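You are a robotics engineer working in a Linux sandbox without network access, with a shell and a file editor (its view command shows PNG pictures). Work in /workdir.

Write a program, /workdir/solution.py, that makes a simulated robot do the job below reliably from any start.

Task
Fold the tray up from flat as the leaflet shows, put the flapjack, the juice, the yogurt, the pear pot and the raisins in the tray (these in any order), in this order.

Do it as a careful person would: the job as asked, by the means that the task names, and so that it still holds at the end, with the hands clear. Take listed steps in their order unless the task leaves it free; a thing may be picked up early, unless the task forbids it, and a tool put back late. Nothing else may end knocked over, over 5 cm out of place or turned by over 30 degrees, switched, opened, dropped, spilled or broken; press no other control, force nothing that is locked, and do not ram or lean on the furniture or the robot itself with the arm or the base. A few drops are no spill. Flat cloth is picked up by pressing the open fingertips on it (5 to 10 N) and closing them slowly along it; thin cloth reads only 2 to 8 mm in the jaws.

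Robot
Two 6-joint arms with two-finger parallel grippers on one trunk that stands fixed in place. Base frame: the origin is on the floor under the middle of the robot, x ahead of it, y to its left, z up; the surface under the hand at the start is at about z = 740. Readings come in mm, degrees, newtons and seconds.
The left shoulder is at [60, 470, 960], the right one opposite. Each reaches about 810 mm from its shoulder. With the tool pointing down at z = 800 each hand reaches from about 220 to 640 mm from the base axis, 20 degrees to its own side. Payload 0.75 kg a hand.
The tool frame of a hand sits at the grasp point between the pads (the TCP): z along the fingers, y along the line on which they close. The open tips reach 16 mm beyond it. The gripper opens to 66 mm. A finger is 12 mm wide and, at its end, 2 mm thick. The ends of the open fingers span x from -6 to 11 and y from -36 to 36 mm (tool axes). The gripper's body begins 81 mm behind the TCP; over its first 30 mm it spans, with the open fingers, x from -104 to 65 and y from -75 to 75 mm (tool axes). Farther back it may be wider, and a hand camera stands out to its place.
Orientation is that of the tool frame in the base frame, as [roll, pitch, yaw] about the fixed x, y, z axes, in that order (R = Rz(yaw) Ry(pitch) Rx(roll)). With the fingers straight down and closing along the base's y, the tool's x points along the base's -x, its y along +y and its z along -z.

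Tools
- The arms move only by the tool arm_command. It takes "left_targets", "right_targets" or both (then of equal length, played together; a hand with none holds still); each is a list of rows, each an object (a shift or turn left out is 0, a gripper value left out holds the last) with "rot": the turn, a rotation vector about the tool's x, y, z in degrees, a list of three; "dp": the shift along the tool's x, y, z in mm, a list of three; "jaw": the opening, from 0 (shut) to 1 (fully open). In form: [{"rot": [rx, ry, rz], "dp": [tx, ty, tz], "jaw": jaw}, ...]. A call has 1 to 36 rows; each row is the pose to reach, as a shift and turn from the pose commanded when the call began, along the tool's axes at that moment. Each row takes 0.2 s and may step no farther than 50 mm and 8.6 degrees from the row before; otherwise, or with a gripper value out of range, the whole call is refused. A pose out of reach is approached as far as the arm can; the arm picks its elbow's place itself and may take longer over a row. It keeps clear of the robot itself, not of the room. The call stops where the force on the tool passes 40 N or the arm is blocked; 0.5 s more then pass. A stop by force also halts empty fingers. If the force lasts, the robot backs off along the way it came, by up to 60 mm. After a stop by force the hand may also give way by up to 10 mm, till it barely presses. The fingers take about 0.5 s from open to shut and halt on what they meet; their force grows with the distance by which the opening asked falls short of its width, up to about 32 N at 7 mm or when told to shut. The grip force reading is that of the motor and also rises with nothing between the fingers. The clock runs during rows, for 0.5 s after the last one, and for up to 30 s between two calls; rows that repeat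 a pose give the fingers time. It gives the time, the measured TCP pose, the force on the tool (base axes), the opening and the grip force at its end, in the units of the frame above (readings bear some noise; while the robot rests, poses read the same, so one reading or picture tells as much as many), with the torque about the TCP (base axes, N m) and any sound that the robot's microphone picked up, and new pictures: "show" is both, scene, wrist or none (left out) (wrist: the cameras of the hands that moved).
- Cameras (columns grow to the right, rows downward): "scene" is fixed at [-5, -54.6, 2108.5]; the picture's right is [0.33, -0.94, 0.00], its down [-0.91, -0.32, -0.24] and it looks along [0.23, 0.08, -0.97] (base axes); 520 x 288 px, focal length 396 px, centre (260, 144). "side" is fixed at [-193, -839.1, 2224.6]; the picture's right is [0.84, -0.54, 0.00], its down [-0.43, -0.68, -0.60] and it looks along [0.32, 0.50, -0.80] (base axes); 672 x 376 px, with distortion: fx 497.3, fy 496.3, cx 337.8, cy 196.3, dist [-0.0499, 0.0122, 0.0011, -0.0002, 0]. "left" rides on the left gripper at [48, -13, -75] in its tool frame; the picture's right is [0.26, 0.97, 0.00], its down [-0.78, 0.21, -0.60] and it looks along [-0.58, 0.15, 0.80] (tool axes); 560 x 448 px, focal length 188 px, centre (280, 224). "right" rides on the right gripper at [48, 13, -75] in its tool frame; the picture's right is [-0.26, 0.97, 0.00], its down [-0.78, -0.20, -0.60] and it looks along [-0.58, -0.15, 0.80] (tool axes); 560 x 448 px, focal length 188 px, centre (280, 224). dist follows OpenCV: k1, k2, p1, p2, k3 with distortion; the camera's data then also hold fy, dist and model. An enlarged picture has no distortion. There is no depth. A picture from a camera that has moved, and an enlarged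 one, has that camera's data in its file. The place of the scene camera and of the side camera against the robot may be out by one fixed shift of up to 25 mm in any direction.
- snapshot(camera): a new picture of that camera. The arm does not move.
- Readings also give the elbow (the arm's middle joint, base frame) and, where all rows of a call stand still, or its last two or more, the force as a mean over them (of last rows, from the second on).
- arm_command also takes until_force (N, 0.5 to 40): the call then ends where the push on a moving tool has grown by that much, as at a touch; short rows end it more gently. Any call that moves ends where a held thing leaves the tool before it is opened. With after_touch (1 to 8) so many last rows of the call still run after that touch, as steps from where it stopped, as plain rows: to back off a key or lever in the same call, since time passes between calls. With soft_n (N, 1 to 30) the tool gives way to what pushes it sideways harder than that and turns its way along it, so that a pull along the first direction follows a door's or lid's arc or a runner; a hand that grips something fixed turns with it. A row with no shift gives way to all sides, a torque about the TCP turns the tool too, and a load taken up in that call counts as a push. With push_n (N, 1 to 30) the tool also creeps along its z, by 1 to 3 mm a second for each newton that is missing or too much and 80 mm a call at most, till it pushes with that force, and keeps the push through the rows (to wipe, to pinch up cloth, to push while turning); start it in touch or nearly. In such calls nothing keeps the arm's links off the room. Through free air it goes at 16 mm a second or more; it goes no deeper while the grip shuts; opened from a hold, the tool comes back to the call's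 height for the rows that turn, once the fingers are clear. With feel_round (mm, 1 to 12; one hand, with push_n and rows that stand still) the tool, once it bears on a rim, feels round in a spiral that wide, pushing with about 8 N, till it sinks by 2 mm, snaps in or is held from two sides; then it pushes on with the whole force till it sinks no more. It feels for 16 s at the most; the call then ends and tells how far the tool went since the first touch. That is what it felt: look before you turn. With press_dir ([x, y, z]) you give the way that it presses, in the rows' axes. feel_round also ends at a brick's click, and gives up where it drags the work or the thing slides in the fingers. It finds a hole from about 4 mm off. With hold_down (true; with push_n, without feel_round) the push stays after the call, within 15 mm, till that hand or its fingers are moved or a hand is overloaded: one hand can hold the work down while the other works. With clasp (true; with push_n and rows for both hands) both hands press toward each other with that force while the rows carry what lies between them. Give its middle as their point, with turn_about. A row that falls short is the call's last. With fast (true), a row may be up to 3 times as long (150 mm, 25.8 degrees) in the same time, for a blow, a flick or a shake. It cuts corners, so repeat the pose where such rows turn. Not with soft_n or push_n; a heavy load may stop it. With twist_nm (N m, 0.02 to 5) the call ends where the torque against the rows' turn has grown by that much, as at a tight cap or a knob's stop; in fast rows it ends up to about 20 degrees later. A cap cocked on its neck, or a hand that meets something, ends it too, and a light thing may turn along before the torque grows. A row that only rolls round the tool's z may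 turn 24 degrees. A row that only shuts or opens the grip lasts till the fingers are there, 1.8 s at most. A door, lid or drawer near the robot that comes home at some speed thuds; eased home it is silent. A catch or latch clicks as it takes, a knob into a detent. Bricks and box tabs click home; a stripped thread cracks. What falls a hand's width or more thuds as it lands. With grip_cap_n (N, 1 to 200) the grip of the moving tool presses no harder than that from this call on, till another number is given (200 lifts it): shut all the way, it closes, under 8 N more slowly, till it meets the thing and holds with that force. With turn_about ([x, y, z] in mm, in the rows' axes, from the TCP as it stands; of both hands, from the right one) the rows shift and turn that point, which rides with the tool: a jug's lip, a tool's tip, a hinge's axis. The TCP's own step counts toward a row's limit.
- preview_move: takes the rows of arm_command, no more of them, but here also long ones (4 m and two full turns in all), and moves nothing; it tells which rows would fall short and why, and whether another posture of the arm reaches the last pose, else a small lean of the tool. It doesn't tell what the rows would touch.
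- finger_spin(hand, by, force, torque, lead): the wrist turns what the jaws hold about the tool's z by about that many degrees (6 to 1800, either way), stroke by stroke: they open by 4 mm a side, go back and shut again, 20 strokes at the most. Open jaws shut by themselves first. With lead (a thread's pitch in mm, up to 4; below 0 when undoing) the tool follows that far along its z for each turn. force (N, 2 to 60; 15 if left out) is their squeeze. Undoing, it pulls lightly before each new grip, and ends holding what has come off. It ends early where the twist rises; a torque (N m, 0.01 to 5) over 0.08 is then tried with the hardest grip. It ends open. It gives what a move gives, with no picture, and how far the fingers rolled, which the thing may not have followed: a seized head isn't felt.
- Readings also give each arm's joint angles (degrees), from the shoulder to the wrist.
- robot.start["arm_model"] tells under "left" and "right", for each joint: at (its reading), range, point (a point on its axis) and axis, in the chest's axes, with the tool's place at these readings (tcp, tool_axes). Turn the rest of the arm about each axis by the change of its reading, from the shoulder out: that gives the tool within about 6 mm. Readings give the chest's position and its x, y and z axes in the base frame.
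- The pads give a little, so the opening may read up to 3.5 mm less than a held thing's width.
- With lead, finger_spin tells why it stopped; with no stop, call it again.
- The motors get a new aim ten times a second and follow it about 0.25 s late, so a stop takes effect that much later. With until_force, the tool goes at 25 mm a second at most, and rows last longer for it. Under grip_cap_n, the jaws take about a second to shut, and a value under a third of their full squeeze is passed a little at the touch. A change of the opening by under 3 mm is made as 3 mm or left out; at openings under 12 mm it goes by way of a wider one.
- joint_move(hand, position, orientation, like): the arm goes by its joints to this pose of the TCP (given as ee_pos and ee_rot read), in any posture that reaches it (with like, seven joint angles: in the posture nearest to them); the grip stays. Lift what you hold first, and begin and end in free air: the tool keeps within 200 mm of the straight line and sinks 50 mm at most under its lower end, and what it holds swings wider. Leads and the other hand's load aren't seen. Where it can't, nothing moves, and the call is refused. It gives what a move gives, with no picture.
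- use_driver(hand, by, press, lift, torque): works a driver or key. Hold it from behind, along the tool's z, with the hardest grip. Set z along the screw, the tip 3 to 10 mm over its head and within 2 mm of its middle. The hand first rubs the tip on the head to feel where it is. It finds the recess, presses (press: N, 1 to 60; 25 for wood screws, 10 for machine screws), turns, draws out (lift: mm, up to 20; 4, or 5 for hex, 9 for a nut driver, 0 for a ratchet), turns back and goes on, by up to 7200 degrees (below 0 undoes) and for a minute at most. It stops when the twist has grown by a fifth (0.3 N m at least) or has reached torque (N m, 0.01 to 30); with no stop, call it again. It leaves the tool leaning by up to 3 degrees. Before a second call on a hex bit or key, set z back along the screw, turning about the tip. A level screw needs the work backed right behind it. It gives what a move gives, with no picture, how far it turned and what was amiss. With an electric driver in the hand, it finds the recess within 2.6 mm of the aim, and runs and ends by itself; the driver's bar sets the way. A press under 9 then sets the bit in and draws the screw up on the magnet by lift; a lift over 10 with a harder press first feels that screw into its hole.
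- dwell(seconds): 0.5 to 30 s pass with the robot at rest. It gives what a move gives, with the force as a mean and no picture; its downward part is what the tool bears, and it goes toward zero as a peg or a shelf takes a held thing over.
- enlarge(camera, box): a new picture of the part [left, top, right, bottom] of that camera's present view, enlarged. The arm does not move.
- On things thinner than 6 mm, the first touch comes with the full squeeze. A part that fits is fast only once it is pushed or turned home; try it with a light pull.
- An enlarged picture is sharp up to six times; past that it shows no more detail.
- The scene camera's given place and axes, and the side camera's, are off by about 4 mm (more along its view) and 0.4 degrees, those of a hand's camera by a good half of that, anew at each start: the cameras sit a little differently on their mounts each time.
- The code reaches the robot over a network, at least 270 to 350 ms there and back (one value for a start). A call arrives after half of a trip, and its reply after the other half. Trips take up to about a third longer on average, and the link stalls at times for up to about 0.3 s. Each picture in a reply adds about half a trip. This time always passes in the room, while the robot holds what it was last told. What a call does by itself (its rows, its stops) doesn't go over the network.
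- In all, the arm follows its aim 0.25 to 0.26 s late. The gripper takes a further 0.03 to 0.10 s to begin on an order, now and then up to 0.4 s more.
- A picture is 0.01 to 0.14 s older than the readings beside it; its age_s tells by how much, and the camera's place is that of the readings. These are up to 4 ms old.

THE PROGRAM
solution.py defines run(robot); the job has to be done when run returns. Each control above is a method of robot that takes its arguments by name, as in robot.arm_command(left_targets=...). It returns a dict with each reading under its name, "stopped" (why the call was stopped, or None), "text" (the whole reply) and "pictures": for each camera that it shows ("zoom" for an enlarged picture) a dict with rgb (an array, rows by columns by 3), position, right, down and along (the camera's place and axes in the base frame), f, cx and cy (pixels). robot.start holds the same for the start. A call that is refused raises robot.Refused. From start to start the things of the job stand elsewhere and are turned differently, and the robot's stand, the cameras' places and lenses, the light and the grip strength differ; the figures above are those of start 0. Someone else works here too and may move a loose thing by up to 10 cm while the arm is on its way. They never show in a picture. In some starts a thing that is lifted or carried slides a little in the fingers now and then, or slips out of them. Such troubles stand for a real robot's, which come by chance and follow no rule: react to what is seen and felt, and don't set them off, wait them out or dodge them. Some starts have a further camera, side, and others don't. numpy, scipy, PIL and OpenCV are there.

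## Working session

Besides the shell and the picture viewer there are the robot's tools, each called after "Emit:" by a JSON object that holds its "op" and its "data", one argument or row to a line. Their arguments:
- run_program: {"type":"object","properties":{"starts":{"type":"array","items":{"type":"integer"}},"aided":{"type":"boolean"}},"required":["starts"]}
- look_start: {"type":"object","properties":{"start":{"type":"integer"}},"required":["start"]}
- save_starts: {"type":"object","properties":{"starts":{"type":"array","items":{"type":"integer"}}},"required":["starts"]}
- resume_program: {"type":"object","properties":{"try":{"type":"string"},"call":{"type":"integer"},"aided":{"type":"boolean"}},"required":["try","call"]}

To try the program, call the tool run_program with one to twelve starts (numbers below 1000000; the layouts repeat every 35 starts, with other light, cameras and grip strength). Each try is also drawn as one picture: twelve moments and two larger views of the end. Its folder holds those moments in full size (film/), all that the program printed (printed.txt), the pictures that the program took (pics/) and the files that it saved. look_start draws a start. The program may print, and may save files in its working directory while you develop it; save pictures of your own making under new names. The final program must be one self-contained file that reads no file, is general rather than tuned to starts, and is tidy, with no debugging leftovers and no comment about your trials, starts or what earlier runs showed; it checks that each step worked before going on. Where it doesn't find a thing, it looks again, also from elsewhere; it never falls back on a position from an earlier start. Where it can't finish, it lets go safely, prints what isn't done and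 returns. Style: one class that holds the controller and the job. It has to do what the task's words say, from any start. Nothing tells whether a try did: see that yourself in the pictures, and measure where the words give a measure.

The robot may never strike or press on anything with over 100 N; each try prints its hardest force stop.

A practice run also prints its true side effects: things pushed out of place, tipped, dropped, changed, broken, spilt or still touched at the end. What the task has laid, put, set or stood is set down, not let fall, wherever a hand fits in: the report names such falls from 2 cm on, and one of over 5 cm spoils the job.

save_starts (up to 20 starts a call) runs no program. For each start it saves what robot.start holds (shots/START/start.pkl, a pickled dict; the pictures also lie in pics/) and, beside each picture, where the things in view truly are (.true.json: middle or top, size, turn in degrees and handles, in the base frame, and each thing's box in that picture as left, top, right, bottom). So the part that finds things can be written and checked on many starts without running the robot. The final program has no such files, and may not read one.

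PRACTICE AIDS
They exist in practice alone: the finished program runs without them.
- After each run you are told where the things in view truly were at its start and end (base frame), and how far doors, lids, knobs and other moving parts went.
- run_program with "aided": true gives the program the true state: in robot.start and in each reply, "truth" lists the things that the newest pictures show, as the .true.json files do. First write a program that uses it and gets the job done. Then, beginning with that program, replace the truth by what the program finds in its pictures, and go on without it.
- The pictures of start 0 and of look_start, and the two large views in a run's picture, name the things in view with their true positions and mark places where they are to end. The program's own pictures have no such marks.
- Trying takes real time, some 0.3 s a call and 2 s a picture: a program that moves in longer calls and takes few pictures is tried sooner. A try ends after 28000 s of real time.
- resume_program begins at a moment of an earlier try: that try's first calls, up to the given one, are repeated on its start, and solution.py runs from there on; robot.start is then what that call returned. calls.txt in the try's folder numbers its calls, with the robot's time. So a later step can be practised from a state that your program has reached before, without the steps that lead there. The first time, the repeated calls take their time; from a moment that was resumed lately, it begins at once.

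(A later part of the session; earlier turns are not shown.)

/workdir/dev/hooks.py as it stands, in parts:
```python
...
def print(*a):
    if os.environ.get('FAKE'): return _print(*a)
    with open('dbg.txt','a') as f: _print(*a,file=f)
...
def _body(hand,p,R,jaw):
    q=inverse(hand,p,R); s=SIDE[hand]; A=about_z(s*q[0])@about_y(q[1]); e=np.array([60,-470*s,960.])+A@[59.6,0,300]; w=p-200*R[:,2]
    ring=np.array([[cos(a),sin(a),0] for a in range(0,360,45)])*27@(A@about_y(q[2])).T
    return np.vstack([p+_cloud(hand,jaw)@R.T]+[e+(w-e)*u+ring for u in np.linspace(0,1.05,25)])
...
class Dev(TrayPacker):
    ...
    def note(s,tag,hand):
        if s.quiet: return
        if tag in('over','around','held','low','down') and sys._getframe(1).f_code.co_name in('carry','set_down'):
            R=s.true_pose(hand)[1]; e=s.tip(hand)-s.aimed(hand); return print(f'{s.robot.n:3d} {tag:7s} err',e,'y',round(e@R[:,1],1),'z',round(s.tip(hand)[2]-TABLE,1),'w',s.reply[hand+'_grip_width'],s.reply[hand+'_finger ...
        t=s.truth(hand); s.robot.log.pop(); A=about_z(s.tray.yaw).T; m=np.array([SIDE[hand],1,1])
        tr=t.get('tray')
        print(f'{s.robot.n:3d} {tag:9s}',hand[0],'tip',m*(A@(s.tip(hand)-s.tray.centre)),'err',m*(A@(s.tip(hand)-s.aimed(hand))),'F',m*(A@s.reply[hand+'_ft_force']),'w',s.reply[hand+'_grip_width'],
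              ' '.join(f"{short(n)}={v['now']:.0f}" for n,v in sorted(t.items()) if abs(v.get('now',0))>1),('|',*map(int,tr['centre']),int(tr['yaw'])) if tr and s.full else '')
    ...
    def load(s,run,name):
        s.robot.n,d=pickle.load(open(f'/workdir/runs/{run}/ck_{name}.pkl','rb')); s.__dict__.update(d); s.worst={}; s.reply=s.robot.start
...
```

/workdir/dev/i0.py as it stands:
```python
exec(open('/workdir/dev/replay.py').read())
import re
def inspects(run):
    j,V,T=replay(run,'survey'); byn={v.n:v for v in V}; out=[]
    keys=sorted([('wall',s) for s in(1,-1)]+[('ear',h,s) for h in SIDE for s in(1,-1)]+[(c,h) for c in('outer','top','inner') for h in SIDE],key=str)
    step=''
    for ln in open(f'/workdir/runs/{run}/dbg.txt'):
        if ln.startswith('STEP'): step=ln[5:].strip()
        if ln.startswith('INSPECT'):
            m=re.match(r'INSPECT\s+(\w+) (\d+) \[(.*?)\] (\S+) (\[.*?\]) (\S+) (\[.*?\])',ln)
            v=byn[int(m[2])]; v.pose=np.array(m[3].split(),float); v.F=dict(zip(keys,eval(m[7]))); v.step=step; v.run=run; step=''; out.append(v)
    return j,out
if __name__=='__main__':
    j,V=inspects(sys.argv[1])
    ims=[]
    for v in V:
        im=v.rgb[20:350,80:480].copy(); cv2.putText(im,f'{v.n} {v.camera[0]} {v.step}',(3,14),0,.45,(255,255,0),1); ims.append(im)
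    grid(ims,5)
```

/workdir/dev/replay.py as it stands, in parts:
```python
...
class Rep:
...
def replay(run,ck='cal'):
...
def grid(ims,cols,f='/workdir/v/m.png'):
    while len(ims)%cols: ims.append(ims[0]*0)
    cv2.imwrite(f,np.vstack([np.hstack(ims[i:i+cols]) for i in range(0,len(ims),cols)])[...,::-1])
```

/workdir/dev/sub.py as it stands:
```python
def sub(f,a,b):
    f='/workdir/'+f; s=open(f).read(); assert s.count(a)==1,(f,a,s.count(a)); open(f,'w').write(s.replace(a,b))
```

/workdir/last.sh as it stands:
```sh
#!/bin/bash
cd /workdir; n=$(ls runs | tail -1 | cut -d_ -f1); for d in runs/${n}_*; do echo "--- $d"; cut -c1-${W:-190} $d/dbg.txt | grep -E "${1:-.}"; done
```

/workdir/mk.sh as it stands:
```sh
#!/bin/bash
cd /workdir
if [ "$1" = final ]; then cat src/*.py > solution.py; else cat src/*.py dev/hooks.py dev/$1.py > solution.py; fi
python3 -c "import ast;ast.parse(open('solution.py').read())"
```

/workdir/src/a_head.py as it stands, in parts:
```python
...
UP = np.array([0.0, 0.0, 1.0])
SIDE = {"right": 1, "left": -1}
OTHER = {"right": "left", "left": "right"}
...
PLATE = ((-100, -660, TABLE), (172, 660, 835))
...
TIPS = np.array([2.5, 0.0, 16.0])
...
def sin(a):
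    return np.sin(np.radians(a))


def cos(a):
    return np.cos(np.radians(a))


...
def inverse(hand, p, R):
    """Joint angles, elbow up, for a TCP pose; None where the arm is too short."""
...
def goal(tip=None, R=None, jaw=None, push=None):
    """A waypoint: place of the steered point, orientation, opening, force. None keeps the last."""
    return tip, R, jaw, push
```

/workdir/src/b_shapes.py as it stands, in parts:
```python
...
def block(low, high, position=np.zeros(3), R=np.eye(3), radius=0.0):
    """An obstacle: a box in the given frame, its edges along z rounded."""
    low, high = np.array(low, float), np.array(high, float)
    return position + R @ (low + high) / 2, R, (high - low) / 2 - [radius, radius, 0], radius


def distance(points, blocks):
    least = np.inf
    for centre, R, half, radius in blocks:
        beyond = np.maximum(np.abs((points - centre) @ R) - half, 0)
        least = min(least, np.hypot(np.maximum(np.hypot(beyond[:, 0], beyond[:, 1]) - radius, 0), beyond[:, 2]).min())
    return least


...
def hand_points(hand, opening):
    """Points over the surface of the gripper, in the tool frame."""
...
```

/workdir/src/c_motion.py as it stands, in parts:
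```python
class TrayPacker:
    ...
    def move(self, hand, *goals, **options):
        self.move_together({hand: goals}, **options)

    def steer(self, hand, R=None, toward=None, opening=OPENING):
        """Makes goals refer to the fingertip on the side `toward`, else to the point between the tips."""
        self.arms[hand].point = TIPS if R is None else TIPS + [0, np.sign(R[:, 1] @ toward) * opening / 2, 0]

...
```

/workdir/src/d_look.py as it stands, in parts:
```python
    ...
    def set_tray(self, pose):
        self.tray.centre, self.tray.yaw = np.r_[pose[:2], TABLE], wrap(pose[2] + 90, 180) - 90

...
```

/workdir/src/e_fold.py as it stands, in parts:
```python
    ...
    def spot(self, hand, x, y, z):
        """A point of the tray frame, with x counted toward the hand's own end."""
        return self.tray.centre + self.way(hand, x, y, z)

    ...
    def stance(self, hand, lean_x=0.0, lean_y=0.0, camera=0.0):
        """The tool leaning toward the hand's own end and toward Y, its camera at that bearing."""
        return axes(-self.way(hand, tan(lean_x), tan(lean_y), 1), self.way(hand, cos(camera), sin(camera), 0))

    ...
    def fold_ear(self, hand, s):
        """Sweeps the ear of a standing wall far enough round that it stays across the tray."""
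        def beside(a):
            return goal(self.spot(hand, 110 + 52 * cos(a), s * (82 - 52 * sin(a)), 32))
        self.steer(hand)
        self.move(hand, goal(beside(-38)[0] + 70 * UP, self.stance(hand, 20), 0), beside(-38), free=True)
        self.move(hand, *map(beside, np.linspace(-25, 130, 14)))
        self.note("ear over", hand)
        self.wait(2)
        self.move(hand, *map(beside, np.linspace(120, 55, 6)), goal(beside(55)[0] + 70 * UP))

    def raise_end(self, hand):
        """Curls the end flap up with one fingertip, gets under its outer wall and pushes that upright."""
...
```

```bash
cd /workdir; ./last.sh; ls runs/056*/pics
```

```text
--- runs/056_start13
265 down      r tip [ 148.7 -112.7   33.6] err [-2.2  1.3  1.6] F [-1.1  1.1  0.9] w 0.0 bw=82 fw=90 lbe=-11 rbe=82 rfe=-26 ('|', 391, -40, 741, -91)
267 -13       r tip [158.9 -91.2  33.5] err [-1.8  2.5  1.5] F [ 1.1 -3.1  2.2] w 0.0 bw=82 fw=90 lbe=-11 rbe=82 rfe=-6 ('|', 391, -40, 741, -91)
[1.0, 0.6, 24.8] [-7.6 19.1  4.7]
269 11        r tip [160.  -70.6  32.9] err [-1.1  1.7  0.9] F [ 2. -4.  2.] w 0.0 bw=82 fw=92 lbe=-11 rbe=82 rfe=17 ('|', 391, -40, 741, -91)
[0.9, 0.4, 24.4] [-7.6 19.1  4.7]
271 35        r tip [156.3 -55.9  32. ] err [ 3.5 -3.4  0. ] F [ 13.5 -15.3  14.1] w 0.0 bw=82 fw=96 lbe=-11 rbe=82 rfe=30 row=-2 rwt=2 ('|', 391, -40, 742, -91)
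[-0.5, 2.2, 30.2] [-7.8 19.7  5.1]
273 58        r tip [149.3 -37.3  32.4] err [12.2  0.4  0.4] F [ 29.  -15.2  18. ] w 0.0 bw=82 fw=104 lbe=-11 low=1 rbe=82 rfe=31 row=-7 rwt=6 ('|', 401, -33, 744, -89)
[0.7, 9.8, 33.0] [-15.2  28.5   6.6]
307_scene.json
307_scene.png
309_right.json
309_right.png
311_right.json
311_right.png
313_right.json
313_right.png
315_right.json
315_right.png
317_right.json
317_right.png
318_left.json
318_left.png
```

```bash
cd /workdir && python3 - <<'E'
exec(open('/workdir/dev/sub.py').read())
sub('src/e_fold.py','''        """Sweeps the ear of a standing wall far enough round that it stays across the tray."""
        def beside(a):
            return goal(self.spot(hand, 110 + 52 * cos(a), s * (82 - 52 * sin(a)), 32))
        self.steer(hand)
        self.move(hand, goal(beside(-38)[0] + 70 * UP, self.stance(hand, 20), 0), beside(-38), free=True)
        self.move(hand, *map(beside, np.linspace(-25, 130, 14)))
''','''        """Sweeps the ear of a standing wall far enough round that it stays across the tray.

        The fingertips push low and rise on the way, which keeps the ear's corner from digging into the flap.
        """
        def beside(a):
            z, lean = np.interp(a, [-25, 12, 55, 100], [32, 12, 28, 37]), np.interp(a, [-20, 12, 55, 110], [0, 21, 21, 0])
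            return goal(self.spot(hand, 110 + 52 * cos(a), s * (80 - 52 * sin(a)), z), self.stance(hand, 22, s * lean))
        self.steer(hand)
        self.move(hand, goal(beside(-42)[0] + 70 * UP, self.stance(hand, 22), 0), beside(-42), free=True)
        self.move(hand, *map(beside, np.linspace(-25, 130, 14)), until_force=24)
''')
E
cat > dev/k1.py <<'E'
def exp(j):
    j.load('055_start13','263'); hand='right'; s=-1; self=j; j.full=True
    def beside(a):
        z, lean = np.interp(a, [-25, 12, 55, 100], [32, 12, 28, 37]), np.interp(a, [-20, 12, 55, 110], [0, 21, 21, 0])
        return goal(self.spot(hand, 110 + 52 * cos(a), s * (80 - 52 * sin(a)), z), self.stance(hand, 22, s * lean))
    self.steer(hand)
    self.move(hand, goal(beside(-42)[0] + 70 * UP, self.stance(hand, 20), 0), beside(-42), free=True); j.note('down',hand)
    A=np.linspace(-25, 130, 14)
    for k in range(0,14,2):
        self.move(hand, *map(beside, A[k:k+2]),until_force=24); j.note(str(round(A[k+1])),hand)
E
./mk.sh k1
```

```text
(no output)
```

Emit:
{"op": "resume_program", "data": {
  "try": "055_start13",
  "call": 263,
  "aided": true
}}

```text
start 13: the program ran to its end; ended at 505 s after 5 calls; force stops 0; side effects: togo is still touched; togo right front ear is still touched; picture: runs/057_start13/film.png
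truly, at the start (base frame, mm): tray middle [483.0, -32.0, 741.0], turned -88.0 degrees; flapjack middle [406.0, -369.0, 751.0], turned 130.0 degrees; tray inside top [487.0, -32.0, 743.0], turned -88.0 degrees; juice middle [372.0, 257.0, 792.0], turned 19.0 degrees; yogurt middle [612.0, -283.0, 783.0], turned -141.0 degrees; pear pot middle [333.0, -54.0, 764.0], turned 161.0 degrees; raisins middle [631.0, 182.0, 776.0], turned 12.0 degrees; tray left front ear middle [375.0, 108.0, 741.0], turned to 0.0 degrees (shut 90.0, open 0.0); tray front wall middle [380.0, -36.0, 741.0], turned to 0.0 degrees (shut 90.0, open 0.0); tray left outer wall middle [477.0, 108.0, 741.0], turned to 0.0 degrees (shut 90.0, open 0.0); tray left wall top middle [476.0, 138.0, 741.0], turned to 0.0 degrees (shut 90.0, open 0.0); tray right front ear middle [387.0, -180.0, 741.0], turned to 0.0 degrees (shut 90.0, open 0.0); tray left inner wall middle [475.0, 167.0, 741.0], turned to 0.0 degrees (shut 90.0, open 0.0); tray right wall top middle [490.0, -202.0, 741.0], turned to 0.0 degrees (shut 90.0, open 0.0); tray right outer wall middle [488.0, -172.0, 741.0], turned to 0.0 degrees (shut 90.0, open 0.0); tray right inner wall middle [491.0, -231.0, 741.0], turned to 0.0 degrees (shut 90.0, open 0.0)
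truly, at the end (base frame, mm): tray middle [391.0, -40.0, 741.0], turned -91.0 degrees; flapjack middle [397.0, -481.0, 751.0], turned 129.0 degrees; tray inside top [395.0, -40.0, 743.0], turned -91.0 degrees; juice middle [378.0, 381.0, 792.0], turned 20.0 degrees; yogurt middle [519.0, -481.0, 783.0], turned -141.0 degrees; pear pot middle [280.0, -382.0, 764.0], turned 161.0 degrees; raisins middle [519.0, 360.0, 776.0], turned 12.0 degrees; tray right front ear middle [320.0, -183.0, 767.0], turned to 12.2 degrees (shut 90.0, open 0.0); tray back wall middle [471.0, -41.0, 768.0], turned to 82.0 degrees (shut 90.0, open 0.0); tray right wall top middle [389.0, -210.0, 742.0], turned to 0.2 degrees (shut 90.0, open 0.0); tray right outer wall middle [390.0, -180.0, 742.0], turned to 0.1 degrees (shut 90.0, open 0.0); tray right inner wall middle [389.0, -239.0, 742.0], turned to -0.0 degrees (shut 90.0, open 0.0); tray front wall middle [315.0, -39.0, 768.0], turned to 90.0 degrees (shut 90.0, open 0.0); tray left outer wall middle [393.0, 100.0, 742.0], turned to 0.0 degrees (shut 90.0, open 0.0); tray right back ear middle [436.0, -155.0, 771.0], turned to 82.4 degrees (shut 90.0, open 0.0); tray left back ear middle [479.0, 103.0, 766.0], turned to -11.0 degrees (shut 90.0, open 0.0)
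truly, parts that move: tray left front ear turns from 90 (shut) to 0 (open) degrees: 0 at the start, -25.8 to 0 on the way, -25.8 at the end; tray front wall turns from 90 (shut) to 0 (open) degrees: 0 at the start, 0 to 90.4 on the way, 90 at the end; tray left outer wall turns from 90 (shut) to 0 (open) degrees: 0 at the start, 0 to 0 on the way, 0 at the end; tray left wall top turns from 90 (shut) to 0 (open) degrees: 0 at the start, 0 to 0 on the way, -0 at the end; tray right front ear turns from 90 (shut) to 0 (open) degrees: 0 at the start, -25.8 to 12.2 on the way, 12.2 at the end; tray left inner wall turns from 90 (shut) to 0 (open) degrees: 0 at the start, 0 to 0 on the way, -0 at the end; tray right wall top turns from 90 (shut) to 0 (open) degrees: 0 at the start, 0 to 0.2 on the way, 0.2 at the end; tray right outer wall turns from 90 (shut) to 0 (open) degrees: 0 at the start, 0 to 0.1 on the way, 0.1 at the end
SETBACK a move ended early: out of reach
```

```bash
cd /workdir; ./last.sh; python3 - <<'E'
exec(open('/workdir/dev/i0.py').read().split("if __name__")[0].replace("out.append(v)","v.all=[byn[v.n-4],byn[v.n-2],v]; out.append(v)"))
j,V=inspects('055_start13'); ims=[]
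for v in V:
    if v.step:
        for w in v.all[:2]:
            im=w.rgb[:250,110:450].copy(); cv2.putText(im,f'{w.n} {v.step}',(3,14),0,.45,(255,255,0),1); ims.append(im)
grid(ims,6)
E
```

```text
--- runs/057_start13
265 down      r tip [ 147.1 -112.1   33.3] err [-1.6  2.7  1.3] F [-1.2  0.9  0.8] w 0.0 bw=82 fw=90 lbe=-11 rbe=82 rfe=-26 ('|', 391, -40, 741, -91)
267 -13       r tip [159.3 -90.4  26.6] err [-1.4  1.3  1.1] F [-1.   0.8  2.7] w 0.0 bw=82 fw=90 lbe=-11 rbe=82 rfe=-4 ('|', 391, -40, 741, -91)
   !! 268 right hand out of reach, approached as far as the arm can: row 4 (row 4: joint 6 at its end (1 is at the shoulder); short by 5.0 mm and 4.0 degrees)
SETBACK a move ended early: out of reach
```

View /workdir/v/m.png

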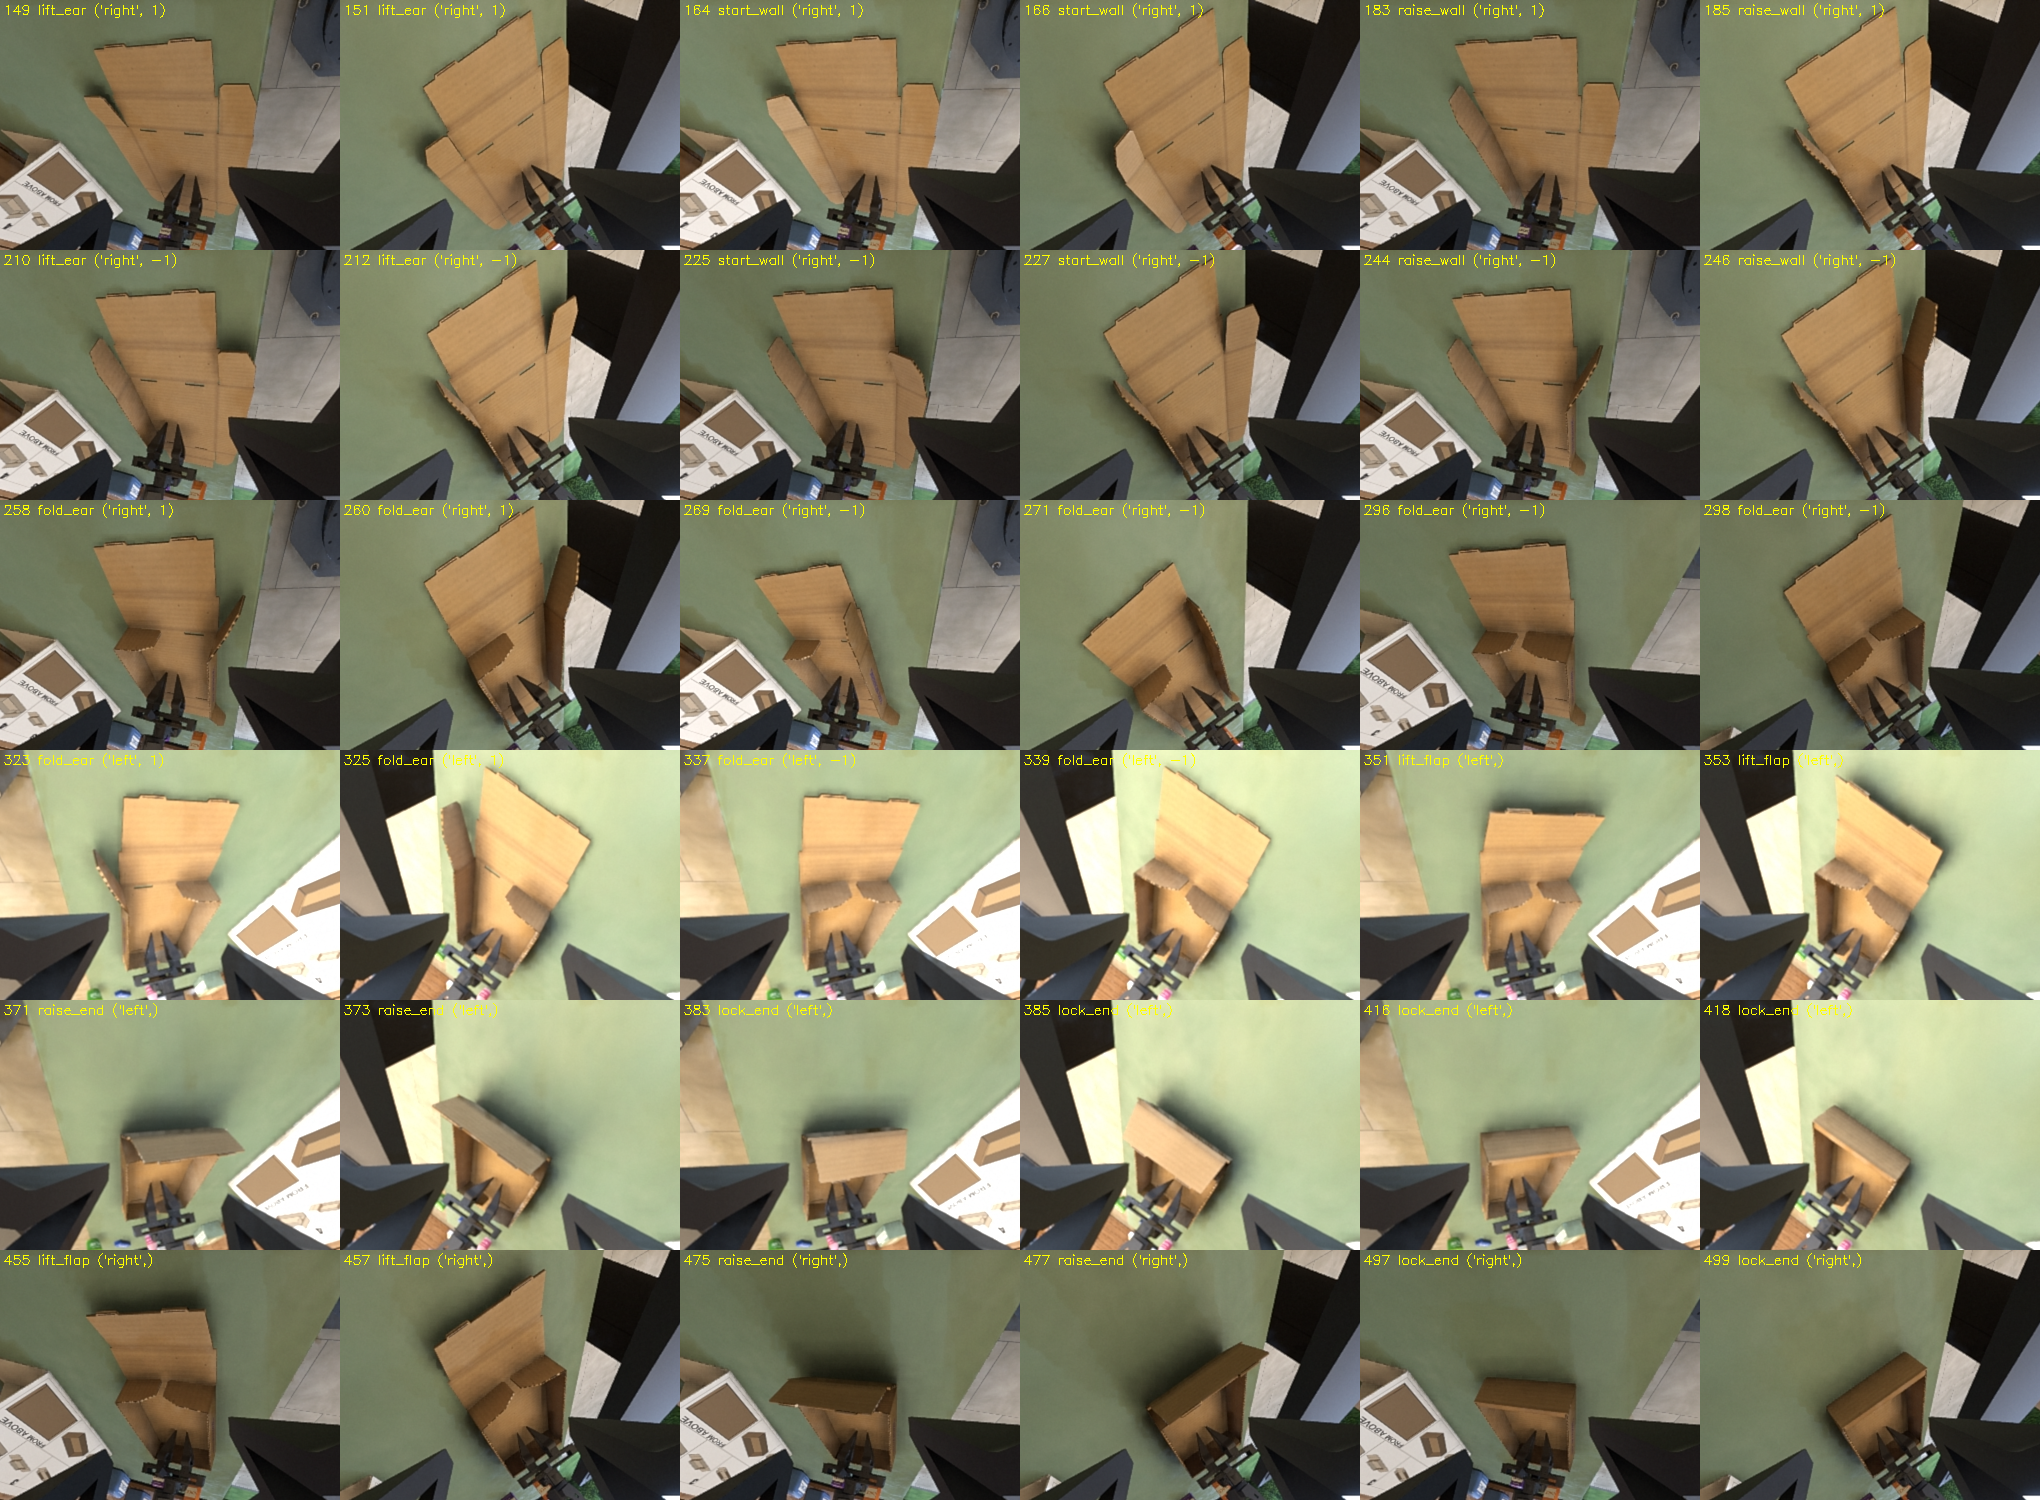

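```bash
cd /workdir && cat > /tmp/st.py <<'E'
exec(open('/workdir/dev/replay.py').read())
exec(open('/workdir/dev/hooks.py').read().split('def true_folds')[0]); print=_print
np.set_printoptions(precision=0)
r=Rep(); r.start=pickle.load(open('/workdir/shots/1/start.pkl','rb')); j=TrayPacker(r)
for name,LX,LY in [('old',[20]*5,[0]*5),('a',[10,0,0,10,20],[0,22,22,0,0]),('b',[10,5,5,12,20],[0,20,20,0,0]),('c',[5,-5,-5,10,20],[0,24,24,0,0])]:
  print(name)
  for h,s in product(SIDE,(1,-1)):
    out=[]
    for c in ([373,-60,-90],[405,-30,-90],[373,-30,-90],[405,-60,-90]):
        j.set_tray(c); Q=[]; G=[]
        o=OTHER[h]; Ro=j.stance(o,25,0,180); tree=cKDTree(_body(o,j.spot(o,*((5,20) if h=='right' else (30,0)),5)-Ro@TIPS,Ro,24))
        for a in np.r_[-42,np.linspace(-25,130,14)]:
            K=[-25,11,35,70,100]; R=j.stance(h,np.interp(a,K,LX),s*np.interp(a,K,LY)); p=j.spot(h,110+52*cos(a),s*(80-52*sin(a)),np.interp(a,K,[32,12,23,33,37]))-R@TIPS
            Q.append(inverse(h,p,R)); G.append([distance(p+hand_points(h,0)@R.T,[block(*PLATE)]),tree.query(_body(h,p,R,0))[0].min()])
        Q=np.array(Q); out.append([Q[:,2].min(),Q[:,4].min(),-np.abs(Q[:,3]).max(),-np.abs(Q[:,5]).max(),-np.abs(np.diff(Q,axis=0)).max(),*np.min(G,0)])
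    print('  ',h,s,'q3 q5 -q4 -q6 -step plate hands',np.min(out,0))
E
python3 /tmp/st.py
```

```text
old
   right 1 q3 q5 -q4 -q6 -step plate hands [ 77.  36. -30. -88.  -5. 155.  53.]
   right -1 q3 q5 -q4 -q6 -step plate hands [103.  21. -46. -96.  -4.  19.  65.]
   left 1 q3 q5 -q4 -q6 -step plate hands [ 59.  39. -26. -73.  -7. 155.  65.]
   left -1 q3 q5 -q4 -q6 -step plate hands [ 84.  23. -34. -73.  -3.  19.  67.]
a
   right 1 q3 q5 -q4 -q6 -step plate hands [ 51.  38. -27. -75. -14. 155.  48.]
   right -1 q3 q5 -q4 -q6 -step plate hands [103.  21. -52. -75. -27.  17.  61.]Traceback (most recent call last):
  File "/tmp/st.py", line 14, in <module>
    Q.append(inverse(h,p,R)); G.append([distance(p+hand_points(h,0)@R.T,[block(*PLATE)]),tree.query(_body(h,p,R,0))[0].min()])
                                                                                                    ~~~~~^^^^^^^^^
  File "<string>", line 24, in _body
TypeError: 'NoneType' object is not subscriptable
```

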